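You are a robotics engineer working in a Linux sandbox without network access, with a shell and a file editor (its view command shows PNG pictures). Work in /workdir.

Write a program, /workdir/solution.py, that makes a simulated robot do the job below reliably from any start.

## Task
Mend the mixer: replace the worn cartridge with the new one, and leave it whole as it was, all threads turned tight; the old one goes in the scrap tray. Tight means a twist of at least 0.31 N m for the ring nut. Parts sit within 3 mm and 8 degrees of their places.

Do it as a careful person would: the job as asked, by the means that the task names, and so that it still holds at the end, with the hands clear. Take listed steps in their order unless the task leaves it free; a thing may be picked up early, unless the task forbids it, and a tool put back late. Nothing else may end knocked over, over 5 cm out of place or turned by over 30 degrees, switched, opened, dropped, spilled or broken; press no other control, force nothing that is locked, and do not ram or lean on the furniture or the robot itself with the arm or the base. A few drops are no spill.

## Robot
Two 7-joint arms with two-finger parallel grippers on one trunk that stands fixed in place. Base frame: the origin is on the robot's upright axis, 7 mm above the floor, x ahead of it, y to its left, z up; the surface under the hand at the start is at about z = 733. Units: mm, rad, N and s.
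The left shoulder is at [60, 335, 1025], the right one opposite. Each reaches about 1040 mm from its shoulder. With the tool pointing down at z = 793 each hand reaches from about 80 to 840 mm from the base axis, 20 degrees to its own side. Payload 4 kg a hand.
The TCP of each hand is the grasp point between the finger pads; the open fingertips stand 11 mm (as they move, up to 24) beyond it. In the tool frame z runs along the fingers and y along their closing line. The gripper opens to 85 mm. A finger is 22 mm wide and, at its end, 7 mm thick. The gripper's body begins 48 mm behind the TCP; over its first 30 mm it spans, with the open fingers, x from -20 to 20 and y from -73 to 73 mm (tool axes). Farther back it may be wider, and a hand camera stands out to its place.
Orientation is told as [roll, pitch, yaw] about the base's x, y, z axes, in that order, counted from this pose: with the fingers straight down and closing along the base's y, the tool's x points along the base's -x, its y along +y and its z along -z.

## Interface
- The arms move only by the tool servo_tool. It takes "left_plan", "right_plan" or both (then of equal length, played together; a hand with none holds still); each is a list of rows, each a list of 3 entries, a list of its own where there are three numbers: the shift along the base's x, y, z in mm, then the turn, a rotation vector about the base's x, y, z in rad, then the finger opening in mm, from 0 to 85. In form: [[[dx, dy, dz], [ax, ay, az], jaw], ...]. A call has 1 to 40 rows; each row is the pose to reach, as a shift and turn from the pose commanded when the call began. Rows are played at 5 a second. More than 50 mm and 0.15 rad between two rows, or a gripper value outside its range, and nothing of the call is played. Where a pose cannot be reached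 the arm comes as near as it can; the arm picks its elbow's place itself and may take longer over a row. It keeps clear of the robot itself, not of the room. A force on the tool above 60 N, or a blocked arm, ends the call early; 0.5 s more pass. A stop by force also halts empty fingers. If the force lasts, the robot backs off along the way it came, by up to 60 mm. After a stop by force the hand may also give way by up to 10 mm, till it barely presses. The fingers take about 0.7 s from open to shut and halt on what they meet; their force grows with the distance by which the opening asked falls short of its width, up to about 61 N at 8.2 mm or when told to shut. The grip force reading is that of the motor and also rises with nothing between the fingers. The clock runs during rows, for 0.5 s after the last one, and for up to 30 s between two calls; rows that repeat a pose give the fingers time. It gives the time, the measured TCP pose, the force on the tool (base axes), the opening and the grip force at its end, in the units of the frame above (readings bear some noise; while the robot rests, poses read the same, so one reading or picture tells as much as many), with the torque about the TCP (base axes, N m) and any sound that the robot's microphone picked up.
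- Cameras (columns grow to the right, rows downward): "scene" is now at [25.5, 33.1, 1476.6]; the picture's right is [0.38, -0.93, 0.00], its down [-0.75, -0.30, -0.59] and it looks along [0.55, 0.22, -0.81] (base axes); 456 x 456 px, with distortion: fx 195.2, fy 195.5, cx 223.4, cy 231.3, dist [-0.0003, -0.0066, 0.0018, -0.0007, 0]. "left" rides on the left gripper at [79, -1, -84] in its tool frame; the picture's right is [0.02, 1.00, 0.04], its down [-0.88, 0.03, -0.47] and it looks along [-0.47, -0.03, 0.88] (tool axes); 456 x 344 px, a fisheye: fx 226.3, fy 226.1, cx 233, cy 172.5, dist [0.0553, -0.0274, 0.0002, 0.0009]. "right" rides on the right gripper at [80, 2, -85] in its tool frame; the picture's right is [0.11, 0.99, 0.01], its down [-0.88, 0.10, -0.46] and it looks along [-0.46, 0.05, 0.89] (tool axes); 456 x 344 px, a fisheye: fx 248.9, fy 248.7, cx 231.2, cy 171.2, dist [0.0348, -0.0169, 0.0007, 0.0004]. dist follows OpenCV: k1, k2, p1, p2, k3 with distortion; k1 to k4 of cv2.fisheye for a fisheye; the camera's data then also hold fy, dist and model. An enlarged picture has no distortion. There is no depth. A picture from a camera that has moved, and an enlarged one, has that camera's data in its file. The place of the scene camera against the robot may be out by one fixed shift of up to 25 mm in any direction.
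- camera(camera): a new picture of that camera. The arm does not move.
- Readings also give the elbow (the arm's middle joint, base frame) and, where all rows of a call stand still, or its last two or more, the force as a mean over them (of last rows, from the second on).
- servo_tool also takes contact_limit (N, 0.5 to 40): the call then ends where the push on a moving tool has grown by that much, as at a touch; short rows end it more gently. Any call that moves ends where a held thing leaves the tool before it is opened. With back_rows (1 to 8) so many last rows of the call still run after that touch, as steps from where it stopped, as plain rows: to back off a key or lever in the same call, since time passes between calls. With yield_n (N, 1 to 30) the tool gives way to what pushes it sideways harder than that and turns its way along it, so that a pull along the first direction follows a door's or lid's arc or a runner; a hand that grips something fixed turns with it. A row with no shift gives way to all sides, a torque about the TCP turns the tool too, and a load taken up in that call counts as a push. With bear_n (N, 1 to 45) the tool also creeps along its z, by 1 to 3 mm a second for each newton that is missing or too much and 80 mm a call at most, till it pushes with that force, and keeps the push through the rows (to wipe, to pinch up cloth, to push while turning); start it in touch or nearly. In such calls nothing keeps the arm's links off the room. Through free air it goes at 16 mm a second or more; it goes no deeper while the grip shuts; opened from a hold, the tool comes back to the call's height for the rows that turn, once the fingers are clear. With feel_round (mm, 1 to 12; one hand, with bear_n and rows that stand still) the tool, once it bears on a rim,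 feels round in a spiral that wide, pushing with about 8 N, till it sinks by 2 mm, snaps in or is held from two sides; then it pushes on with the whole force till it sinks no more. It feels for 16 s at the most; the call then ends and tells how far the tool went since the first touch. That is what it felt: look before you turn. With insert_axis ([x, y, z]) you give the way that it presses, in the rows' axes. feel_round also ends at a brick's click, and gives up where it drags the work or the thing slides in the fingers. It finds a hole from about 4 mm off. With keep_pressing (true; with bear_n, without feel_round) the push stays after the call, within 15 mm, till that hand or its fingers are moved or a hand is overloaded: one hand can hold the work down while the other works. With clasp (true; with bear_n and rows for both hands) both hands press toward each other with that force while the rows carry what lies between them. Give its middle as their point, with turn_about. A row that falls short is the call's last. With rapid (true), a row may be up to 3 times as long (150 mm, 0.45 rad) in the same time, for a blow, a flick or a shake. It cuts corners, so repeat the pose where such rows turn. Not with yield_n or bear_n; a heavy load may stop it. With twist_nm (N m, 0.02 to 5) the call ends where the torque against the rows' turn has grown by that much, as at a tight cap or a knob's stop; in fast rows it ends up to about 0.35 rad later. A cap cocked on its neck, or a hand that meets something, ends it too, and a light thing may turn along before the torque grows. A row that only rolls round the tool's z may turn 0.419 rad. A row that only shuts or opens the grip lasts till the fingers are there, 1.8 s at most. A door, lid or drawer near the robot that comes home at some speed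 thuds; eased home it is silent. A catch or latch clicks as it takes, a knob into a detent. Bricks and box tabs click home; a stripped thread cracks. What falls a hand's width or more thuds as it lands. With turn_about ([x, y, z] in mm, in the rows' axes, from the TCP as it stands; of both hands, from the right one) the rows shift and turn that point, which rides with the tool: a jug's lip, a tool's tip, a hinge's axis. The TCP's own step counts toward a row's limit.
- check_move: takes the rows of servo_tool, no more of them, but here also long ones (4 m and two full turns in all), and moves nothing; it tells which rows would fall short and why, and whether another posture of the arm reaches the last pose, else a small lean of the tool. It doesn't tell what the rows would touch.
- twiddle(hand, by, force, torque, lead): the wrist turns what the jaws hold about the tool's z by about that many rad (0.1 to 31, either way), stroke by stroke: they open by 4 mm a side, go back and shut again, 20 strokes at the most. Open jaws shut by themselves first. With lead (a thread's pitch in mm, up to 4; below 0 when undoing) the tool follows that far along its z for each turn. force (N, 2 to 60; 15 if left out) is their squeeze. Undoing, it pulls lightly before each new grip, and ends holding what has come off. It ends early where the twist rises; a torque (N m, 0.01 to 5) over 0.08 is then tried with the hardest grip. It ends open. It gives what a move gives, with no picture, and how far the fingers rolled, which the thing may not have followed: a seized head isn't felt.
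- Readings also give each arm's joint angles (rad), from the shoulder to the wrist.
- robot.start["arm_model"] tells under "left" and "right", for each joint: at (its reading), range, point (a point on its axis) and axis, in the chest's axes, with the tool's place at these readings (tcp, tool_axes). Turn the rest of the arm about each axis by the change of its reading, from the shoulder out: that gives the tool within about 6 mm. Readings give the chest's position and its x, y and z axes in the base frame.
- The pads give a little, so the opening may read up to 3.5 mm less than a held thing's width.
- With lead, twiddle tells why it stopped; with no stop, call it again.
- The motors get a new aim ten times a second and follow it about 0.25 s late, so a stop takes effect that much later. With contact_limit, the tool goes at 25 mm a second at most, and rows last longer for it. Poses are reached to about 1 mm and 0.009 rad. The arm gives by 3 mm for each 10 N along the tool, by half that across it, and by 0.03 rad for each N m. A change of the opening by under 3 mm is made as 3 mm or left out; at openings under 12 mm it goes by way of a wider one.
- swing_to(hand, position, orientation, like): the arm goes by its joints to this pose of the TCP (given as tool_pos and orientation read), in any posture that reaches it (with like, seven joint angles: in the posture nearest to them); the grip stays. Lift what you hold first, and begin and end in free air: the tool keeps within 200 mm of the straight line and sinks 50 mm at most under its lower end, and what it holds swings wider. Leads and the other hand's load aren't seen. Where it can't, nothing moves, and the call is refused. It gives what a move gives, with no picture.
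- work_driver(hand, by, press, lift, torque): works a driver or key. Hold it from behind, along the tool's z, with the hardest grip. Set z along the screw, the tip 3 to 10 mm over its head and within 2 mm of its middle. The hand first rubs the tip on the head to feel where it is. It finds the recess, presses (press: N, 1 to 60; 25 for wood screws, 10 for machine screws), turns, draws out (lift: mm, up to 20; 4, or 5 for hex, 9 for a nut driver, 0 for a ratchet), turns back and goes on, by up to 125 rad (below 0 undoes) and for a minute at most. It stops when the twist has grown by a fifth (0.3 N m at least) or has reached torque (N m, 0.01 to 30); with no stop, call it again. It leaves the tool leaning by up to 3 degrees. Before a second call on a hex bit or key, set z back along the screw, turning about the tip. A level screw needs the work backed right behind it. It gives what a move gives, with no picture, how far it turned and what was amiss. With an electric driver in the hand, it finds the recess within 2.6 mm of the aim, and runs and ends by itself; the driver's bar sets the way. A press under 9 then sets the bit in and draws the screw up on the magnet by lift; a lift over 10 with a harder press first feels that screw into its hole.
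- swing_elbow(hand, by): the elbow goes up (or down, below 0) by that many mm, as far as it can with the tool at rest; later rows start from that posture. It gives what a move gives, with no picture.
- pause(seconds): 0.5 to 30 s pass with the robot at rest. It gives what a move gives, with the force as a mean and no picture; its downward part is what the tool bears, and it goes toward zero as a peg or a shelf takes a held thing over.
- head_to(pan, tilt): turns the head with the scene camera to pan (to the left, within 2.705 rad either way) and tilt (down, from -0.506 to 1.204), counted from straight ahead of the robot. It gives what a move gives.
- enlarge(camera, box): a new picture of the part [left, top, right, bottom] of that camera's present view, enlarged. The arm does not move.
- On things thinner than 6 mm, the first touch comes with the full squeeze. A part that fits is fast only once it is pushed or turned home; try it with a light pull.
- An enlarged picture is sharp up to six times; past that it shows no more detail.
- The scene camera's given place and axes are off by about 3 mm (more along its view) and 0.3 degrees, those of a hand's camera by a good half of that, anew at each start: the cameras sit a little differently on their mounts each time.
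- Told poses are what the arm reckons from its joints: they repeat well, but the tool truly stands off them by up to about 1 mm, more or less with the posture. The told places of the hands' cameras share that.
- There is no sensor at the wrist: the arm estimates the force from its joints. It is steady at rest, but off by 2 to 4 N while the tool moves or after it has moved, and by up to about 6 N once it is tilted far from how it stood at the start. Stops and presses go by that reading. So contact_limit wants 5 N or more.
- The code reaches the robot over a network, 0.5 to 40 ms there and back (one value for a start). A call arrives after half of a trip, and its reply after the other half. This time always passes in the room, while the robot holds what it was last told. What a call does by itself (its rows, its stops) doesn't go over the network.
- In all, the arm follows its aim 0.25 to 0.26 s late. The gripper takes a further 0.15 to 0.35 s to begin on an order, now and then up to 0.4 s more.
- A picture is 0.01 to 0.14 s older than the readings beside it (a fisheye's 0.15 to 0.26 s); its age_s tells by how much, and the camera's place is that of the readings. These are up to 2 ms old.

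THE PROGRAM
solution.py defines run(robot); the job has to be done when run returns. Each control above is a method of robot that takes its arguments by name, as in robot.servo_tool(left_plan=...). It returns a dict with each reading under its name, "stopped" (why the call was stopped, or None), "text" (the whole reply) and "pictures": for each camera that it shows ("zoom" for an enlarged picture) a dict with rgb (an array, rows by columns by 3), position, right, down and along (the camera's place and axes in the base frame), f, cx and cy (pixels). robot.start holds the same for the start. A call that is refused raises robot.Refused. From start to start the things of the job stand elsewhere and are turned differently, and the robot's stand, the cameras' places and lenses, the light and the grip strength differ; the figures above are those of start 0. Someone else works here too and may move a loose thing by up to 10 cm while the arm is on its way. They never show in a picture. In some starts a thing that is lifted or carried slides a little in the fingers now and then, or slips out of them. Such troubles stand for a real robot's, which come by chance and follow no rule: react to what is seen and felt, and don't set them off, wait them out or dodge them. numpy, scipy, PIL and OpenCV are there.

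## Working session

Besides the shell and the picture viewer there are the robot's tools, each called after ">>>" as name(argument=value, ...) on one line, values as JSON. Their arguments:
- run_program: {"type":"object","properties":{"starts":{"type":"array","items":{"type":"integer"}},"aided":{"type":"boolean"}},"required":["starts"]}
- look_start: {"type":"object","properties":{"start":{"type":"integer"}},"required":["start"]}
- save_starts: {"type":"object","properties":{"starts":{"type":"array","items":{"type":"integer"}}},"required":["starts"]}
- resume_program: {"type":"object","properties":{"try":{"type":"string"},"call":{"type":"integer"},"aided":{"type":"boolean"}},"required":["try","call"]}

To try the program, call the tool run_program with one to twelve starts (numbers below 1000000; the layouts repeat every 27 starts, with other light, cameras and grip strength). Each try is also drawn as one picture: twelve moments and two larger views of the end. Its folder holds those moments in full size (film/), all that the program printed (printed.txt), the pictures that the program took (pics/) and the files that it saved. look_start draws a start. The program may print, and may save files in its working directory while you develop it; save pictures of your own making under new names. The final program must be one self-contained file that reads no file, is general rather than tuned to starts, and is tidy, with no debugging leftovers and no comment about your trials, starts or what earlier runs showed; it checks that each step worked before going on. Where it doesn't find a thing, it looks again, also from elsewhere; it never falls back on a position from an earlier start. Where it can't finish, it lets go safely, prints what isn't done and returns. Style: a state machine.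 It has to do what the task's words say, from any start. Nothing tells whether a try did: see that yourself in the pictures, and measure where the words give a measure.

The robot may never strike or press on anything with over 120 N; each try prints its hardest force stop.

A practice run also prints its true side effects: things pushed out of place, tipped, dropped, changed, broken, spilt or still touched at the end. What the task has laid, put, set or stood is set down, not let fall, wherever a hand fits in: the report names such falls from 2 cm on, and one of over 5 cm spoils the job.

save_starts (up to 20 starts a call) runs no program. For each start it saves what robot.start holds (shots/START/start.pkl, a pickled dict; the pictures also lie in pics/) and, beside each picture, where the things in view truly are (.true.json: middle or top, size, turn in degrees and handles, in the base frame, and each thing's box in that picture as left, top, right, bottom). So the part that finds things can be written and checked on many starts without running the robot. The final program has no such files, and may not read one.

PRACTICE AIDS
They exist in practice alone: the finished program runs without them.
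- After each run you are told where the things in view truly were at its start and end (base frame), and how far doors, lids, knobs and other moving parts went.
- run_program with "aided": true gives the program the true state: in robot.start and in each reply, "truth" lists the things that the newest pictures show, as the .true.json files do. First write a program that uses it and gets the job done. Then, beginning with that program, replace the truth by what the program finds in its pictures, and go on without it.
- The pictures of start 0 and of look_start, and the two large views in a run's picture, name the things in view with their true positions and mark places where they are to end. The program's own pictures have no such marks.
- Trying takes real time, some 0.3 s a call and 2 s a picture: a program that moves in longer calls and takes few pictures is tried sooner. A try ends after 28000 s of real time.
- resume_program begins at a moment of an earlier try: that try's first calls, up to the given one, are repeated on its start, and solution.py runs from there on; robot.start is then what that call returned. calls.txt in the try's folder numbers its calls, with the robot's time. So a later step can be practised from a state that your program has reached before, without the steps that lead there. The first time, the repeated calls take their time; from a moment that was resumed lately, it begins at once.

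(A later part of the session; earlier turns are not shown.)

```bash
cd /workdir && cat dev/src/f_bench.py dev/src/g_plan.py
```

```text
# ---------------------------------------------------------------- what is seen on the table

class Bench:
    """What is known of the table and the things on it, and how pictures add to that."""

    CELL = 5
    LOW, HIGH = np.array([200, -1100]), np.array([1200, 1100])
    FAIR_FIT, GOOD_FIT = 0.3, 0.4

    def __init__(self):
        self.lever = Part("lever", LEVER, is_black, seat=120.3, hold=8, waist=51.4, foot=8,
                          lift=40, snug=12, tug=3, sag=0.049)
        self.ring = Part("stop ring", RING, is_red, seat=118.3, hold=6, waist=27.8, foot=2,
                         lift=40, snug=6.5, tug=3)
        self.dome = Part("dome cover", DOME, is_black, seat=95.4, hold=7.5, waist=51.6, foot=7.5,
                         lift=55, snug=7, tug=13)
        self.nut = Part("ring nut", NUT, is_brass, seat=97.6, hold=6, waist=45.6, foot=6,
                        lift=53, snug=7, tug=8)
        self.worn = Part("worn cartridge", CARTRIDGE, is_tan, seat=71.2, hold=41.5, waist=22.9,
                         foot=15, lift=46, snug=26, tug=18, push=50)
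        self.new = replace(self.worn, name="new cartridge", colour=is_blue, place=Place.UNKNOWN)
        self.parts = [self.lever, self.ring, self.dome, self.nut, self.worn, self.new]
        self.mixer = self.tray = None
        self.ruled_out = []         # places where a lost part only seemed to be
        self.size, self.level = 1.0, 733.0
        xs, ys = (np.arange(low, high, self.CELL) for low, high in zip(self.LOW, self.HIGH))
        self.cells = grid(xs, ys, [0]).reshape(len(xs), len(ys), 3)
        self.bare = np.zeros(self.cells.shape[:2])          # distance to the bare table's border
        self.back = np.full(self.cells.shape[:2], np.inf)   # distance to what stands behind

    def body(self, part, pose=None):
        return Body(part.shape, part.pose if pose is None else pose, self.size)

    def centre(self, part):
        return apply(part.pose, part.middle * self.size * UP)

    def stance(self, part):
        """The held part's pose when put down with its middle over the origin."""
        pose = part.pose if part.fallen else upright((0, 0, 0), heading(part.pose))
        x, y, _ = apply(pose, part.middle * self.size * UP)
        return shift(-x, -y, -self.body(part, pose).skin()[:, 2].min()) @ pose

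    def seat(self, part):
        return self.mixer @ shift(z=part.seat * self.size)

    def seated(self, part):
        up = shift(z=part.middle)
        return self.body(part, self.seat(part) @ up @ turn(y=-part.sag) @ inv(up))

    def stack(self, but=None):
        """The mixer and the parts that are on it."""
        if self.mixer is None:
            return []
        return [Body(MIXER, self.mixer, self.size)] + [
            self.seated(p) for p in self.parts if p.place is Place.MIXER and p is not but]

    def loose(self, but=None):
        return [self.tray] * (self.tray is not None) + [
            self.body(p) for p in self.parts
            if p.place in (Place.TABLE, Place.TRAY) and p is not but]

    def held(self):
        return [self.body(p) for p in self.parts if p.place is Place.HAND]

    def at_mixer(self, pose, reach=20):
        return norm(pose[:2, 3] - self.mixer[:2, 3]) < reach

    def in_tray(self, part):
        floor = self.tray.pieces()[0]
        return floor.distance(np.append(self.centre(part)[:2], self.tray.pose[2, 3] + 2)) < -1

    def at(self, chart, points):
        index = np.rint((points[..., :2] - self.LOW) / self.CELL).astype(int)
        return chart[tuple(np.clip(index, 0, np.array(chart.shape) - 1).T)]

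    def room(self, points, bodies):
        """Distance from each point to these bodies and to whatever leans at the table's back."""
        height = points[:, 2] - self.level
        back = self.at(self.back, points - np.outer(height, [0.25, 0, 0]))
        return np.min([np.maximum(back, height - 310), *(b.distance(points) for b in bodies)], 0)

    # the survey

    def chart(self, views):
        """Maps the bare table, and what stands behind it, from wide views."""
        cells = self.cells + self.level * UP
        bare = np.any([view.sample(view.bare, cells) for view in views], 0)
        known = np.any([b.distance(cells) < 20 for b in self.stack() + self.loose()], 0)
        bulk = ndimage.distance_transform_edt(~(bare | known)) * self.CELL > 30
        bulk &= np.logical_or.accumulate(bare)
        self.bare = ndimage.distance_transform_edt(bare | known) * self.CELL
        self.back = ndimage.distance_transform_edt(~bulk) * self.CELL - 30

    def find_mixer(self, views):
        """Looks for a slim dark column and fits the mixer's shape there."""
        spots = grid(np.arange(350, 950, 6), np.arange(-800, 800, 6), [self.level])
        score = np.zeros(len(spots))
        for view in views:
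            dark = is_black(*view.tones) & ~view.cover()
            aside = unit(np.cross(UP, spots - view.eye))
            for height, offset in grid(np.arange(20, 150, 25), [-45, -15, 0, 15, 45]):
                hits = view.sample(dark, spots + offset * aside + height * UP)
                score += hits * (1 if abs(offset) < 25 else -0.8)
        for _ in range(3):
            spot = spots[np.argmax(score)]
            score[norm(spots - spot) < 50] = 0
            self.mixer = shift(*spot)
            column = [body.pieces()[0] for body in self.stack()]
            fit = Fit(views, column, self.mixer, [5, 5, 8, 0, 0, 0],
                      moves(around(16, 4), around(12, 4), around(16, 4)), 8)
            self.mixer = best_turn(views, Body(MIXER, fit.motion @ self.mixer), tolerance=6)
            fit = Fit(views, self.stack(), self.mixer, [5, 5, 8, 0, 0, 0.1], catch=8)
            self.mixer = fit.motion @ self.mixer
            if fit.support > 0.25:
                self.level = self.mixer[2, 3]
                return True
        self.mixer = None
        return False

    def patches(self, view, colour, height, area, but=(), amid=0.15):
        """Patches of a colour and at least that area, laid at this height.

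        They are ranked by the share of table round them, which must be over amid.
        """
        hiding = [*self.stack(), *self.held(), *but,
                  *(self.body(p) for p in self.parts if p.place is Place.TABLE)]
        label, count = ndimage.label(ndimage.binary_opening(
            colour(*view.tones) & ~view.cover(hiding)))
        ground = view.bare | view.cover(self.loose() + hiding)
        found = []
        for patch in (label == k + 1 for k in range(count)):
            points = view.on_level(np.argwhere(patch)[:, ::-1], self.level + height)
            if np.sum(view.pixels_per_mm(points)**-2) > area:
                away = ndimage.distance_transform_edt(~patch)
                found.append((ground[(away > 5) & (away < 18)].mean(), points))
        return [points for share, points in sorted(found, key=first)[::-1] if share > amid]

    def find_tray(self, view):
        """Takes a red patch of its size amid the table for the tray. True if it is all in view."""
        for patch in self.patches(view, is_red, 25, 1500, amid=0.4):
            centre, sides, angle = cv2.minAreaRect(patch[:, :2].astype(np.float32))
            if 45 < min(sides) and max(sides) < 200:
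                pose = upright((*centre, self.level), math.radians(angle))
                self.tray = Body(tray_shape(*sides), pose)
                return min(sides) > 95 and max(sides) > 128
        return False

    def find_part(self, part, arm, view):
        """Looks closely at each patch of the part's colour."""
        but = [Body(self.tray.shape, self.tray.pose, 1.05)] if part.colour is is_red else []
        for patch in self.patches(view, part.colour, min(part.middle, 17), part.radius**2, but)[:5]:
            spot = np.median(patch, 0)
            if (np.ptp(patch, axis=0).max() < 150 and not self.is_ruled_out(spot)
                    and self.see_stance(part, [arm.zoom(spot, 70)], spot) > self.FAIR_FIT
                    and not self.is_ruled_out(self.centre(part))):
                part.place = Place.TABLE
                return True
        return False

    def is_ruled_out(self, spot):
        return any(norm(spot - other) < 20 for other in self.ruled_out)

    # close looks

    def see_stance(self, part, views, spot):
        """Fits the part near this spot, whichever way up it is. Returns how well it fits."""
        def guess(tip, yaw):
            height = max(part.middle * abs(math.cos(tip)), part.radius * math.sin(tip))
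            pivot = shift(*spot[:2], self.level + height * self.size + 5 * abs(math.sin(2 * tip)))
            stance = turn(z=yaw) @ turn(y=tip) @ shift(z=-part.middle * self.size)
            outline = Outline(views[:1], [core.moved(pivot @ stance)], pivot)
            support, move = outline.best_move(3, wide)
            return support, pivot @ move, stance

        def attempt(pivot, stance):
            supports = []
            for view, spread in zip(views, ([5, 5, 5, 0.15, 0.15, 0.15], [2, 2, 2, 0.02, 0.02, 0.02])):
                fit = Fit([view], [core.moved(pivot @ stance)], pivot, spread, near, 2.5, others)
                pivot = fit.motion @ pivot
                supports.append(fit.support)
            askew = abs(math.sin(2 * tilt(pivot @ stance)))
            return np.mean(supports) - 0.05 * askew, pivot @ stance

        core, others = self.body(part, np.eye(4)).pieces()[0], self.stack() + self.loose(but=part)
        wide, near = moves(around(28, 2), around(28, 2)), moves(around(4, 1), around(4, 1))
        tips = np.arange(5 if part is self.ring else 9) * math.pi / 8   # the ring has no top side
        guesses = [guess(tip, yaw) for tip in tips for yaw
                   in np.linspace(0, math.tau, round(1 + 19 * math.sin(tip)), endpoint=False)]
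        likeliest = [guesses[0], guesses[-1], *sorted(guesses[1:-1], key=first)[-8:]]
        support, pose = max((attempt(pivot, stance) for _, pivot, stance in likeliest), key=first)
        part.pose = best_turn(views[-1:], self.body(part, pose), others) if part.keyed else pose
        return support

    def see_part(self, part, view, reach):
        """Fits a loose part near where it is thought to be. True if it is there."""
        others = self.stack() + self.loose(but=part)
        body, pivot = self.body(part), shift(*self.centre(part))
        fit = Fit([view], body.pieces()[:1], pivot, [3, 3, 3, 0, 0, 0.1 * part.fallen],
                  moves(around(reach, 1.2), around(reach, 1.2)), 2, others)
        body = body.moved(fit.motion)
        if part.keyed:
            body.pose = best_turn([view], body, others)
            fit = Fit([view], [body], fit.motion @ pivot, [1, 1, 1, 0, 0, 0.05], others=others)
            body = body.moved(fit.motion)
        if fit.support > self.GOOD_FIT:
            part.pose = body.pose
        return fit.support > self.GOOD_FIT

    def see_held(self, part, view, tool):
        """Fits the part in the fingers, where it may have slid or tilted. True if it is there."""
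        axis, closing = part.pose[:3, 2], tool[:3, 1]
        across = unit(np.cross(closing, axis))
        pivot = frame(np.column_stack([across, np.cross(axis, across), axis]),
                      apply(part.pose, part.hold * UP))
        squared = pivot @ turn(x=math.asin(closing @ axis))     # by the pads
        body = self.body(part).moved(squared @ inv(pivot))
        yaws = around(0.06, 0.03) if part.keyed else [0]
        spread = [2, 0.5, 2, 0.004, 0.05, 0.08 * part.keyed]
        near = moves(around(3, 1), [0], around(3, 1), around(0.06, 0.06), yaws)
        far = moves(around(9, 1.5), [0], around(12, 1.5), around(0.42, 0.06))
        fit = likelier(*(Fit([view], [body], squared, spread, search, 2) for search in (near, far)))
        if fit.support > self.GOOD_FIT:
            part.pose = fit.motion @ body.pose
        return fit.support > self.GOOD_FIT

    def see_mixer(self, view, but=None, reach=3):
        """Fits the mixer, leaving out a part that may not be in its seat."""
        others = self.held() + ([self.seated(but)] if but else [])
        top = shift(z=110 * self.size)
        pivot = self.mixer @ top
        fit = Fit([view], self.stack(but), pivot, [2, 2, 3, 0.004, 0.004, 0.02],
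                  sightwise(view, pivot, reach), 2, others)
        if fit.support < self.FAIR_FIT:
            raise Setback("the mixer is not seen where it should be")
        seen = fit.motion @ pivot
        self.mixer = upright(seen[:3, 3], heading(seen)) @ inv(top)

    def see_mounted(self, part, view):
        """Fits the part on the mixer, at any height over its seat. True if it is there."""
        def attempt(heights):
            search = moves(around(1, 1), around(1, 1), heights, yaw=around(0.15 * part.keyed, 0.03))
            return Fit([view], [body], body.pose @ shift(z=part.hold),
                       [0.5, 0.5, 0.7, 0.02, 0.02, 0.05 * part.keyed], search,
                       others=self.stack(but=part))

        self.see_mixer(view, but=part)
        body = self.seated(part)
        fit = likelier(attempt(around(1, 1)), attempt(np.arange(2, part.lift - 8)))
        if fit.support > self.GOOD_FIT:
            part.pose = fit.motion @ body.pose
        return fit.support > self.GOOD_FIT

    def see_seated(self, part, view):
        """True if the part is home, judged more strictly across the line of sight than along."""
        if not self.see_mounted(part, view):
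            return False
        seated = self.seated(part).pose
        aside = np.cross(part.pose[:3, 3] - seated[:3, 3], unit(seated[:3, 3] - view.eye))
        return norm(aside) < 1.6 and close(part.pose, seated, 3.5, 0.12)

    def measure_mixer(self, views):
        """Finds the size at which close views from two sides put the mixer in the same place."""
        rays = []
        for view in views:
            self.see_mixer(view, reach=15)
            self.mixer = best_turn([view], self.stack()[0], self.stack()[1:], 1.5)
            self.see_mixer(view)
            rays.append(apply(self.mixer, 135 * self.size * UP) - view.eye)
        spread = rays[0] - rays[1]
        growth = (views[1].eye - views[0].eye) @ spread / (spread @ spread)
        if abs(self.size * growth - 1) > 0.12:
            raise Setback("two views of the mixer disagree")
        self.size *= growth
        tops = [view.eye + growth * ray for view, ray in zip(views, rays)]
        self.mixer[:3, 3] = np.mean(tops, 0) - 135 * self.size * UP
        self.level = self.mixer[2, 3]


# ---------------------------------------------------------------- choosing grips, places and ways

def cheapest(options, surcharge):
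    """Of (cost, *choice) options the one whose cost plus surcharge(*choice) is least.

    Returns that sum and the choice, or infinity and None.
    """
    best = math.inf, None
    for cost, *choice in sorted(options, key=first):
        if cost >= best[0]:
            break
        best = min(best, (cost + surcharge(*choice), choice), key=first)
    return best


class Planner:
    """Picks tool poses that an arm reaches and that keep the hand clear of other things.

    A grip is the pose of the tool in the frame of the part that it holds.
    """

    PLAY = 16                       # by which the open fingers are wider than a part
    RELAY = 6.0                     # cost of putting a part down on the way and taking it anew

    def __init__(self, bench, arms):
        self.bench, self.arms = bench, arms

    @property
    def worker(self):
        """The arm that works at the mixer."""
        return self.nearest(self.bench.mixer[:3, 3])

    def nearest(self, point):
        return min(self.arms, key=lambda arm: norm(arm.shoulder - point))

    def opening(self, part):
        return round(part.width * self.bench.size + self.PLAY)

    def backed(self, tool, distance):
        """The tool pose drawn back that far: straight up at the mixer, else along the fingers."""
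        return shift(z=distance) @ tool if self.bench.at_mixer(tool) else tool @ shift(z=-distance)

    def strain(self, arm, tool, part):
        """How awkward it is to come down on the part with this tool pose."""
        hover = self.backed(tool, part.lift)
        if not (arm.reaches(tool) and arm.reaches(hover)):
            return math.inf
        bench, skin = self.bench, hand_skin(self.opening(part))
        if apply(tool, skin[skin[:, 2] < -18])[:, 2].min() < bench.level + 6:
            return math.inf
        way = [tool, between(tool, hover, 0.5), hover, shift(z=30) @ hover]
        points = np.concatenate([apply(pose, skin) for pose in way])
        points[:, 2] = np.maximum(points[:, 2], bench.level + 9)    # low floors do not count
        others = bench.loose(but=part) + bench.stack() * (not bench.at_mixer(tool))
        room = bench.room(points, others).min()
        if room < 3:
            return math.inf
        return 15 / min(room, 25) - 0.6 + 2 * max(abs(arm.spin(tool)) - 2.15, 0)

    def grip(self, part, pose, yaw, lean, fallen=False):
        """The grip with the ends of the pads on the part, from above with that yaw and lean."""
        height, width = (part.foot, 2 * part.radius) if fallen else (part.hold, part.waist)
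        point = apply(pose, height * self.bench.size * UP)
        point[2] += (11 - PAD_CORNER) * abs(math.sin(lean))
        point[2] -= 0.4 * part.radius * math.sin(tilt(pose))        # well round a lying part
        depth = fingertip(width * self.bench.size) - PAD_CORNER
        return inv(pose) @ tool_pose(point, yaw, lean) @ shift(z=-depth)

    def grips(self, part, pose):
        """(cost, grip) of the ways to hold the part there; cheapest is upright, facing the key."""
        fallen = tilt(pose) > FALLEN
        facing = heading(pose) if abs(pose[2, 2]) > 0.95 else math.atan2(pose[1, 2], pose[0, 2])
        for twist, lean in grid(TURNS, around(1.05, 0.15)):
            grip = self.grip(part, pose, facing + math.pi + twist, lean, fallen)
            lengthwise, crosswise, axial = np.abs(grip[:3, 1])
            on_handle = part is self.bench.lever and (crosswise if fallen else lengthwise) > 0.55
            over_top = fallen and grip[2, 2] < -0.1
            if axial < 0.15 and not on_handle and not over_top:
                yield 0.4 * abs(twist) + 8 * abs(lean), grip

    def goals(self, part, place):
        """(cost, pose) of the ways in which the part may end up in that place."""
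        if place is Place.TRAY:
            floor, stance = apply(self.bench.tray.pose, 4 * UP), self.bench.stance(part)
            return [(0.05 * abs(angle), upright(floor, angle) @ stance) for angle in TURNS]
        return [(2 * abs(angle), self.bench.seat(part) @ turn(z=angle))
                for angle in ([0] if part.keyed else TURNS)]

    def delivery(self, arm, grip, part, place):
        """Cost and [pose of the part] of putting it in that place with this arm and grip."""
        key_hidden = part.keyed and abs(wrap(heading(grip) - math.pi)) > 0.9
        if place is Place.MIXER and (arm is not self.worker or key_hidden or part.fallen):
            return math.inf, None
        return cheapest(self.goals(part, place), lambda pose: self.strain(arm, pose @ grip, part))

    def handling(self, part, place, tug=0):
        """The best arm and grip for the part in that place, and for pulling on it that hard."""
        def surcharge(arm, grip):
            weakness = max(tug - arm.strength(pose @ grip), 0)
            return self.strain(arm, pose @ grip, part) + weakness

        pose = min(self.goals(part, place), key=first)[1]
        options = [(cost + (arm is not self.worker), arm, grip) for cost, grip
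                   in self.grips(part, pose) for arm in self.arms
                   if arm is self.worker or place is not Place.MIXER]
        _, choice = cheapest(options, surcharge)
        if choice is None:
            raise Setback(f"no hand reaches the place of the {part.name} {place.value}")
        return choice

    def pick(self, part, place):
        """The best arm and grip for taking the part from the table toward that place."""
        def surcharge(arm, grip):
            strain = self.strain(arm, part.pose @ grip, part)
            if strain == math.inf:
                return strain
            return strain + min(self.delivery(arm, grip, part, place)[0], self.RELAY)

        _, choice = cheapest([(cost + arm.resting, arm, grip) for cost, grip
                              in self.grips(part, part.pose) for arm in self.arms], surcharge)
        if choice is None:
            raise Setback(f"no hand gets at the {part.name}")
        return choice

    def parking(self, arm, grip, part, place):
        """A free pose on the table from which the held part can later go on to that place."""
        def surcharge(spot, angle):
            pose = upright(spot, angle) @ stance
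            if not all(user.reaches(pose @ hold) for user, hold in users):
                return math.inf
            points = apply(pose, skin)
            if bench.at(bench.bare, points).min() < 20 or bench.room(points, others).min() < 35:
                return math.inf
            return 3 * sum(self.strain(user, pose @ hold, part) for user, hold in users)

        bench, stance = self.bench, self.bench.stance(part)
        users = [(arm, grip)] if part.fallen else [(arm, grip), self.handling(part, place)]
        others, skin = bench.stack() + bench.loose(), bench.body(part, np.eye(4)).skin()
        spots = bench.cells[::4, ::4].reshape(-1, 3) + bench.level * UP
        spots = spots[(bench.at(bench.bare, spots) > 45) & (bench.room(spots, others) > 60)]
        costs = norm(spots[:, :2] - part.pose[:2, 3]) / 150
        for user, _ in users:
            costs += np.maximum(np.abs(norm(spots[:, :2] - user.shoulder[:2]) - 510) - 100, 0) / 40
        costs += np.maximum(130 - bench.at(bench.back, spots), 0) / 50
        _, choice = cheapest([(cost + 0.5 * abs(angle), spot, angle) for cost, spot
                              in zip(costs, spots) for angle in TURNS[1::2]], surcharge)
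        if choice is None:
            raise Setback(f"there is no free place for the {part.name}")
        return upright(*choice) @ stance

    def lowest_clear(self, tools):
        """How far these tool poses have to be raised to be clear of everything."""
        points = np.concatenate([apply(tool, hand_skin(85)) for tool in tools])
        others = self.bench.stack() + self.bench.loose()
        rise = 0
        while self.bench.room(points + rise * UP, others).min() < 20:
            rise += 20
        return rise

    def meeting(self, giver, held, part):
        """The part's pose at a hand-over, its top toward the other hand, and that hand's grip."""
        tool = (shift(460, 0, self.bench.level + 150) @ turn(x=giver.outward * math.pi / 2)
                @ tool_pose((0, 0, 0), math.pi))
        grips = [self.grip(part, np.eye(4), heading(held) + side * math.pi / 2, 0)
                 for side in (-1, 1)]
        grip = max(grips, key=lambda grip: (tool @ inv(grip) @ held @ giver.mount)[2, 3])
        rise = self.lowest_clear([hand @ shift(z=-back) for hand in (tool, tool @ inv(grip) @ held)
                                  for back in range(0, 400, 50)])
        return shift(z=rise) @ tool @ inv(grip), grip

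    def viewpoints(self, arm, point, height, aside):
        """Two clear tool poses, that high over the point and aside, that see it from two sides."""
        def option(spin):
            tool = arm.drawn_in(tool_pose(above, outward + spin) @ shift(x=aside))
            while rise := self.lowest_clear([tool]):
                tool = arm.drawn_in(shift(z=rise) @ tool)
            eye = (tool @ arm.mount)[:3, 3]
            return spin, in_sight(point + circle(15, 0, 12), eye, self.bench.stack()).mean(), tool

        def merit(pair):
            (spin_a, seen_a, _), (spin_b, seen_b, _) = pair
            return 3 * (seen_a + seen_b) - abs(spin_a + 1.4) / 3 - abs(spin_b - 1.4) / 3

        above = point + height * UP
        outward = arm.bearing(tool_pose(above)) + math.pi
        pairs = combinations(map(option, around(2.1, 0.7)), 2)
        return [tool for _, _, tool in max(pairs, key=merit)]

    def stroke(self, arm, direction):
        """How far the hand at the nut can turn that way."""
        angle = 0.0
        while abs(angle) < 2.7:
            tool = turn_about(self.bench.mixer[:3, 3], angle + 0.2 * direction) @ arm.aim
            if self.strain(arm, tool, self.bench.nut) > 1.5 or arm.spin(tool) * direction > 1.9:
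                break
            angle += 0.2 * direction
        return angle

    def route(self, arm, goal):
        """The lowest way to the goal on which the hand and its load pass over everything."""
        load = [apply(inv(arm.pose), body.skin()[::3]) for body in self.bench.held() if not arm.jaw]
        skin = np.concatenate([hand_skin(round(max(arm.gap, arm.jaw))), *load])
        others = self.bench.stack() + self.bench.loose()
        for height in max(arm.aim[2, 3], goal[2, 3]) + np.arange(0, 400, 12):
            corners = arm.route(goal, height)
            poses = [between(a, b, share) for a, b in zip(corners, corners[1:-1])
                     for share in np.linspace(0, 1, 2 + int(np.dot(apart(a, b), [0.06, 6])))]
            points = np.concatenate([apply(pose, skin) for pose in poses])
            if self.bench.room(points, others).min() > 18:
                return corners
        raise Setback("there is no clear way")
```

```bash
cd /workdir && cat dev/src/a_base.py dev/src/d_things.py dev/src/e_arm.py
```

```text
"""Replace the worn cartridge of a mixer tap.

A state machine takes off the lever, stop ring, dome and ring nut, puts the worn cartridge
in the scrap tray, fits the new one and builds the mixer up again. Things are located by
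fitting their shapes to the edges in the hand cameras' pictures, and every step is checked
by sight or by feel. Units are mm, rad, N and N m; a pose is a 4 x 4 matrix.
"""
import math
from collections import deque
from contextlib import suppress
from dataclasses import dataclass, replace
from enum import Enum, auto
from functools import cached_property, lru_cache
from itertools import combinations
from operator import itemgetter

import cv2
import numpy as np
from scipy import ndimage
from scipy.spatial.transform import Rotation

UP = np.array([0.0, 0.0, 1.0])
TURNS = np.arange(-11, 13) * math.pi / 12
first = itemgetter(0)


class Setback(Exception):
    """A step did not work; it is worth looking again and retrying."""


# ---------------------------------------------------------------- poses

def frame(axes=np.eye(3), origin=(0, 0, 0)):
    pose = np.eye(4)
    pose[:3, :3], pose[:3, 3] = axes, origin
    return pose


def shift(x=0.0, y=0.0, z=0.0):
    return frame(origin=(x, y, z))


def turn(x=0.0, y=0.0, z=0.0):
    return frame(Rotation.from_rotvec([x, y, z]).as_matrix())


def inv(pose):
    return np.linalg.inv(pose)


def apply(pose, points):
    return np.asarray(points, float) @ pose[:3, :3].T + pose[:3, 3]


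def norm(vectors):
    return np.linalg.norm(vectors, axis=-1)


def unit(vectors):
    return vectors / (norm(vectors)[..., None] + 1e-12)


def wrap(angle):
    return (angle + math.pi) % math.tau - math.pi


def turn_between(a, b):
    """Rotation vector, in base axes, that takes pose a's axes to pose b's."""
    return Rotation.from_matrix(b[:3, :3] @ a[:3, :3].T).as_rotvec()


def between(a, b, share):
    """The pose that share of the straight way from a to b."""
    axes = (turn(*turn_between(a, b) * share) @ a)[:3, :3]
    return frame(axes, a[:3, 3] + (b[:3, 3] - a[:3, 3]) * share)


def apart(a, b):
    """Distance and angle between two poses."""
    return norm(a[:3, 3] - b[:3, 3]), norm(turn_between(a, b))


def close(a, b, distance, angle):
    return norm(a[:3, 3] - b[:3, 3]) < distance and norm(turn_between(a, b)) < angle


def heading(pose):
    """How far a pose is turned about the vertical, judged by its y axis."""
    return math.atan2(-pose[0, 1], pose[1, 1])


def upright(position, yaw=0.0):
    return shift(*position) @ turn(z=yaw)


def turn_about(centre, angle):
    """The motion that turns things about the vertical through the centre."""
    return upright(centre, angle) @ shift(*-centre)


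def tilt(pose):
    return math.acos(np.clip(pose[2, 2], -1, 1))


def tool_pose(position, yaw=0.0, lean=0.0):
    """Fingers down; at yaw 0 the camera is on the robot's side, and lean points them away."""
    return upright(position, yaw) @ turn(y=math.pi - lean)


def hanging(tool):
    """The tool pose, tilted the shortest way until the fingers point down."""
    axis = unit(np.cross(UP, tool[:3, 2]))
    return frame((turn(*axis * (math.pi - tilt(tool))) @ tool)[:3, :3], tool[:3, 3])


def grid(*axes):
    return np.stack(np.meshgrid(*axes, indexing="ij"), -1).reshape(-1, len(axes))


def around(reach, step):
    return np.arange(-round(reach / step), round(reach / step) + 1) * step


def circle(radius, z, count):
    angle = (np.arange(count) + 0.5) * math.tau / count
    return np.stack([radius * np.cos(angle), radius * np.sin(angle), np.full(count, z)], -1)


# ---------------------------------------------------------------- the things

# Each shape stands on z = 0 with its round piece first; keys point along x, spout and handle
# against it. The true size differs by some percent and is measured.
MIXER = [
    Lathe((0, 3.3), (28.8, 3.3), (28.8, 10.4), (25.7, 10.4), (25.7, 94.6), (25.1, 95.2),
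          (20, 95.2), (20, 103.8), (19.1, 104.7), (18.2, 104.7), (17.3, 103.8), (17.3, 71.2),
          (0, 71.2)),
    box((-59, 59), (-47.4, 47.4), (0, 3.2)),
    bar((-119.7, -20), (-17.1, 17.1), (50, 71), 6)]
CARTRIDGE = [
    Lathe((0, 0), (15.4, 0), (16.7, 1.3), (16.7, 33.9), (16.1, 34.5), (11.45, 34.5),
          (11.45, 45.9), (10.45, 46.9), (8.6, 46.9), (8.6, 53.6), (7.6, 54.6), (0, 54.6)),
    box((-4.35, 4.35), (-4.35, 4.35), (54.6, 70.4)),
    box((15, 19.4), (-2.5, 2.5), (1.9, 32.6))]
NUT = [Lathe((20.05, 1), (21, 0), (22.25, 0), (22.8, 1), (22.15, 14.2), (12.25, 14.2),
             (12.25, 9.8), (20.05, 9.8))]
DOME = [Lathe((24.15, 0), (25.75, 0), (25.75, 16.3), (22.9, 20.8), (15.2, 20.8), (15.2, 16.3),
              (24.15, 15.5))]
RING = [Lathe((9.9, 0), (13.9, 0), (13.9, 8.25), (9.9, 8.25), (9, 7.3), (9, 0.9), (9.9, 0))]
LEVER = [
    Lathe((23, 0), (25.7, 0), (25.7, 27.3), (22.95, 30.6), (0, 30.6), (0, 20), (23, 20)),
    bar((-86.7, -22), (-11.3, 11.3), (23.4, 29.1), 1.7),
    Spot(-13.3, 3.8, 30.6, 2.4), Spot(-13.3, -3.8, 30.6, 2.4)]


def tray_shape(length, width, height=30, wall=7):
    x, y = length / 2, width / 2
    return [box((-x, x), (-y, y), (0, 4)),
            box((-x, wall - x), (-y, y), (0, height)), box((x - wall, x), (-y, y), (0, height)),
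            box((-x, x), (-y, wall - y), (0, height)), box((-x, x), (y - wall, y), (0, height))]


def is_black(red, green, blue):
    return np.maximum(red, green) < 0.42


def is_red(red, green, blue):
    return (red > 1.45 * green) & (red > 1.5 * blue) & (red > 0.3)


def is_brass(red, green, blue):
    return (green > 1.6 * blue) & (red < 1.8 * green)


def is_blue(red, green, blue):
    return (blue > 1.8 * red) & (blue > 1.3 * green) & (blue > 0.4)


def is_tan(red, green, blue):
    warm = (1.15 * blue < red) & (red < np.minimum(2 * blue, 1.4 * green))
    return warm & (abs(green - 0.55) < 0.3)


FALLEN = 0.8                        # the tilt beyond which a part no longer counts as standing


class Place(Enum):
    MIXER = "on the mixer"
    TABLE = "on the table"
    TRAY = "in the scrap tray"
    HAND = "in the hand"
    UNKNOWN = "not found"


@dataclass(eq=False)
class Part:
    name: str
    shape: list
    colour: object
    seat: float                     # height of its underside on the mixer
    hold: float                     # height over its underside at which it is gripped
    waist: float                    # its width there
    foot: float                     # height over its underside at which it is gripped if fallen
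    lift: float                     # the rise that takes it clear of the mixer
    snug: float                     # the last stretch to its seat, over which it may resist
    tug: float                      # the pull that may be needed to get it off
    push: float = 12.0              # the push with which it is put on
    sag: float = 0.0                # its tilt on the mixer
    place: Place = Place.MIXER
    pose: object = None

    @property
    def keyed(self):
        return len(self.shape) > 1

    @property
    def radius(self):
        return self.shape[0].section[:, 0].max()

    @property
    def middle(self):
        return self.shape[0].section[:, 1].max() / 2

    @property
    def fallen(self):
        return self.pose is not None and tilt(self.pose) > FALLEN

    @property
    def width(self):
        return 2 * self.radius if self.fallen else self.waist


# ---------------------------------------------------------------- the hand

PAD_CORNER = 4.8


def fingertip(gap):
    """How far the fingertips stand beyond the TCP at this opening."""
    return math.sqrt(57.15**2 - (gap / 2 - 5.3)**2) - 32.2


def pad_shape(gap):
    tip, face = fingertip(gap), gap / 2 + 0.27
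    corner = [(tip - PAD_CORNER * (1 - math.sin(a)), PAD_CORNER * (1 - math.cos(a)) - 11)
              for a in np.linspace(0, math.pi / 2, 5)]
    side = [(tip - 37.5, -11), *corner]
    outline = side + [(z, -x) for z, x in reversed(side)]
    return [Prism(outline, *sorted([sign * (face + inner), sign * (face + outer)]), 1, False)
            for sign in (-1, 1) for inner, outer in ((0, 1.57), (1.57, 6.62))]


@lru_cache(maxsize=None)
def gripper_shape(gap):
    tip, face = fingertip(gap), gap / 2
    shape = [box((-20, 20), (-45, 45), (-105, -48))]
    for sign in (-1, 1):
        for half, across, along in (
                (11, (face, face + 7), (tip - 38, tip)),
                (11, (face + 7, face + 14), (tip - 43, tip - 7)),
                (20, (face, face + 31), (-60, tip - 41)),
                (20, (20, 65 + gap / 8), (-98, -55))):
            shape.append(box((-half, half), sorted(sign * np.array(across)), along))
    return shape


@lru_cache(maxsize=None)
def hand_skin(gap):
    """Points on the gripper, wrist and camera, in the tool's frame."""
    rest = [Lathe((0, -200), (46, -200), (46, -150), (40, -100), (0, -100)),
            box((-53, -30), (-15, 15), (-127, -85)), box((66, 101), (-14, 14), (-121, -80)),
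            box((35, 80), (-46, 46), (-175, -140))]
    return Body(gripper_shape(gap) + rest, np.eye(4)).skin()[::2]


class Arm:
    """One arm with its gripper and camera."""

    WRIST = 309.5                   # from the TCP back to the wrist
    REACH = 728.0                   # from the shoulder to the wrist
    SPIN = 2.45                     # of the hand, either way from where its camera faces outward
    TOUCH = 6.0

    def __init__(self, robot, side):
        self.robot, self.side = robot, side
        self.outward = 1 if side == "left" else -1
        self.shoulder = np.array([60.0, 330.0 * self.outward, 1025.0])
        self.jaw = 85.0
        self.idle_twists = deque(maxlen=12)
        self.heard = ""
        self.read(robot.start)
        self.aim = self.pose
        self.lens = View(robot.start["pictures"][side])
        self.mount = inv(self.pose) @ self.lens.pose
        self.correction = np.eye(4)
        self.resting = False
        self.refused = []           # goals that the arm turned out not to reach

    def read(self, reply):
        axes = Rotation.from_euler("xyz", reply[f"{self.side}_orientation"]).as_matrix()
        self.pose = frame(axes, reply[f"{self.side}_tool_pos"]) @ turn(y=math.pi)
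        self.joints = reply[f"{self.side}_joint angles"]
        self.gap = min(reply[f"{self.side}_finger_gap"], 85.0)
        self.force = reply[f"{self.side}_wrist_force"]
        self.heard += str(reply.get("heard", ""))
        twist = reply[f"{self.side}_torque"][2]
        if self.jaw > 0:
            self.idle_twists.append(twist)
        self.twist = twist - np.mean(self.idle_twists)

    # where the hand can be

    def pose_at(self, joints):
        model = self.robot.start["arm_model"][self.side]
        pose = shift(*self.robot.start["chest position"])
        for point, axis, at, angle in zip(model["point"], model["axis"], model["at"], joints):
            pose = pose @ shift(*point) @ turn(*np.multiply(axis, angle - at)) @ inv(shift(*point))
        return pose @ frame(np.transpose(model["tool_axes"]), model["tcp"])

    @property
    def contorted(self):
        return (abs(self.joints[4]) > 1.7 or self.joints[5] < 0.1
                or abs(self.spin(self.pose)) > self.SPIN + 0.1)

    def to_wrist(self, pose):
        return pose[:3, 3] - self.WRIST * pose[:3, 2] - self.shoulder

    def bearing(self, pose):
        x, y, _ = self.to_wrist(pose)
        return math.atan2(y, x)

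    def spin(self, pose):
        return wrap(heading(pose) - self.bearing(pose) - math.pi)

    def reaches(self, pose):
        wrist = self.to_wrist(pose)
        return (norm(wrist) <= self.REACH and norm(wrist[:2]) > 280
                and abs(self.spin(pose)) <= self.SPIN
                and not any(close(pose, goal, 30, 0.2) for goal in self.refused))

    def strength(self, pose):
        """The upward pull that the shoulder's motor has left over from the arm's own weight."""
        out = norm(pose[:2, 3] - self.shoulder[:2])
        return (37500 - 28 * norm(self.to_wrist(pose)[:2])) / out - 13.5

    def drawn_in(self, pose):
        """The pose, moved level toward the shoulder as far as the arm's length demands."""
        x, y, z = self.to_wrist(pose)
        share = min(math.sqrt(max(self.REACH**2 - z**2, 0)) / math.hypot(x, y) - 1, 0)
        return shift(x * share, y * share) @ pose

    def route(self, goal, height):
        """Corners of the way up to that height, across, and down to the goal."""
        start, end = (self.drawn_in(shift(z=height - pose[2, 3]) @ pose)
                      for pose in (self.aim, goal))
        swing = self.spin(end) + self.bearing(end) - self.spin(start) - self.bearing(start)
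        halfway = tool_pose((start[:3, 3] + end[:3, 3]) / 2, heading(start) + swing / 2)
        return [start] + [self.drawn_in(halfway)] * (abs(swing) > 2.6) + [end, goal]

    # moving

    def row(self, pose):
        return [(pose[:3, 3] - self.aim[:3, 3]).tolist(), turn_between(self.aim, pose).tolist(),
                float(self.jaw)]

    def servo(self, rows, goal, **options):
        """Plays the rows, which end at the goal. Returns why they stopped early, or None."""
        reply = self.robot.servo_tool(**{f"{self.side}_plan": rows}, **options)
        self.read(reply)
        self.aim = self.pose if reply["stopped"] else goal
        return reply["stopped"]

    def slide(self, goal, step, **options):
        """Goes straight to the goal at an even pace, for moves in touch with something."""
        distance, angle = apart(self.aim, goal)
        count = min(math.ceil(max(distance / step, angle / 0.1, 1)), 40)
        rows = [self.row(between(self.aim, goal, (k + 1) / count)) for k in range(count)]
        return self.servo(rows, goal, **options)

    def move(self, goal):
        """Goes straight to the goal through free air, easing in and out."""
        distance, angle = apart(self.aim, goal)
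        count = min(math.ceil(max(distance / 26, math.sqrt(distance) / 2, angle / 0.095, 1)), 39)
        shares = np.minimum(np.arange(1, count + 2) / count, 1)
        rows = [self.row(between(self.aim, goal, s * s * (3 - 2 * s))) for s in shares]
        stopped = self.servo(rows, goal)
        distance, angle = apart(self.pose, goal)
        # The commanded pose is not told; it is the mean about which the measured ones scatter.
        self.aim = between(self.aim, self.pose, 0.5 if distance < 1.5 else 1)
        if stopped or distance > 8 or angle > 0.08:
            raise Setback(stopped or "the hand fell short of its goal")

    def can_follow(self, corners):
        rows = [self.row(between(a, b, share)) for a, b in zip([self.aim, *corners], corners)
                for share in np.linspace(0.2, 1, 5)]
        for before, row in zip(rows, rows[1:]):
            if norm(np.subtract(row[1], before[1])) > math.pi:      # past half a turn
                row[1] = (row[1] - math.tau * unit(np.array(row[1]))).tolist()
        return "fall short" not in self.robot.check_move(**{f"{self.side}_plan": rows})["text"]

    def revolve(self, centre, angle, rise=0.0, step=0.14, rest=0, **options):
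        """Turns the hand about the vertical through the centre."""
        count = math.ceil(abs(angle) / step)
        shares = np.minimum(np.arange(1, count + rest + 1) / count, 1).tolist()
        rows = [[[0, 0, rise * s], [0, 0, angle * s], float(self.jaw)] for s in shares]
        goal = shift(z=rise) @ turn_about(centre, angle) @ self.aim
        return self.servo(rows, goal, turn_about=(centre - self.aim[:3, 3]).tolist(), **options)

    def set_jaw(self, opening):
        self.jaw = min(opening, 85.0)
        self.servo([self.row(self.aim)] * 2, self.aim)

    def lower_elbow(self):
        """With the elbow out to the side, less of a pull falls on the shoulder's motor."""
        self.read(self.robot.swing_elbow(hand=self.side, by=-70))

    def bear_down(self, force, floor):
        """Pushes down step by step, giving way sideways, up to that force, height or a snap."""
        for _ in range(30):
            x, y, z = self.force
            if z > force or self.pose[2, 3] < floor or "snap" in self.heard:
                break
            goal = shift(0.2 * x, 0.2 * y, -min(5, 1 + 0.6 * (force - z))) @ self.aim
            if self.servo([self.row(between(self.aim, goal, s)) for s in (0.5, 1, 1)], goal):
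                break
        self.slide(frame(self.aim[:3, :3], self.pose[:3, 3]), 8)

    def swing(self, joints):
        goal = self.pose_at(joints) @ turn(y=math.pi)
        angles = Rotation.from_matrix(goal[:3, :3]).as_euler("xyz")
        self.read(self.robot.swing_to(hand=self.side, position=goal[:3, 3].tolist(),
                                      orientation=angles.tolist(), like=joints.tolist()))
        self.aim = self.pose

    def rest(self):
        """Swings to the arm's own side with the elbow up, in as few stages as it can."""
        posture = [-0.5, 0.3, 0, 1.38, 0, 1.46, math.copysign(1.7, self.joints[6])]
        for stages in (1, 3, 7):
            with suppress(self.robot.Refused):
                for joints in np.linspace(self.joints, posture, stages + 1)[1:]:
                    self.swing(joints)
                self.resting = True
                return
        raise Setback(f"the {self.side} arm finds no way to its side")

    # looking

    def screens(self):
        return [Body(gripper_shape(round(self.gap)), self.pose)]

    def view(self):
        picture = self.robot.camera(camera=self.side)["pictures"][self.side]
        return View(picture, self.correction, self.screens())

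    def zoom(self, point, radius):
        camera = self.pose @ self.mount @ self.correction
        half = int(np.clip(self.lens.focal[0] * radius / norm(point - camera[:3, 3]), 38, 170))
        x, y = np.clip(self.lens.project(point, camera), half, self.lens.size - half).astype(int)
        reply = self.robot.enlarge(
            camera=self.side, box=[int(x - half), int(y - half), int(x + half), int(y + half)])
        return View(reply["pictures"]["zoom"], self.correction, self.screens())

    def calibrate(self):
        """Corrects the camera's given place by where it sees the open finger pads."""
        views = [self.zoom(apply(self.pose, (3, y, -6)), 27) for y in (-44, 44)]
        for view in views:
            view.screens = []
        camera = views[0].pose
        fit = Fit(views, [Body(pad_shape(85), self.pose)], frame(self.pose[:3, :3], camera[:3, 3]),
                  [3, 3, 3, 0.003, 0.003, 0.003], moves(around(6, 1), around(5, 1), around(7, 1)))
        if fit.support > 0.5:
            self.correction = self.correction @ inv(camera) @ inv(fit.motion) @ camera
```

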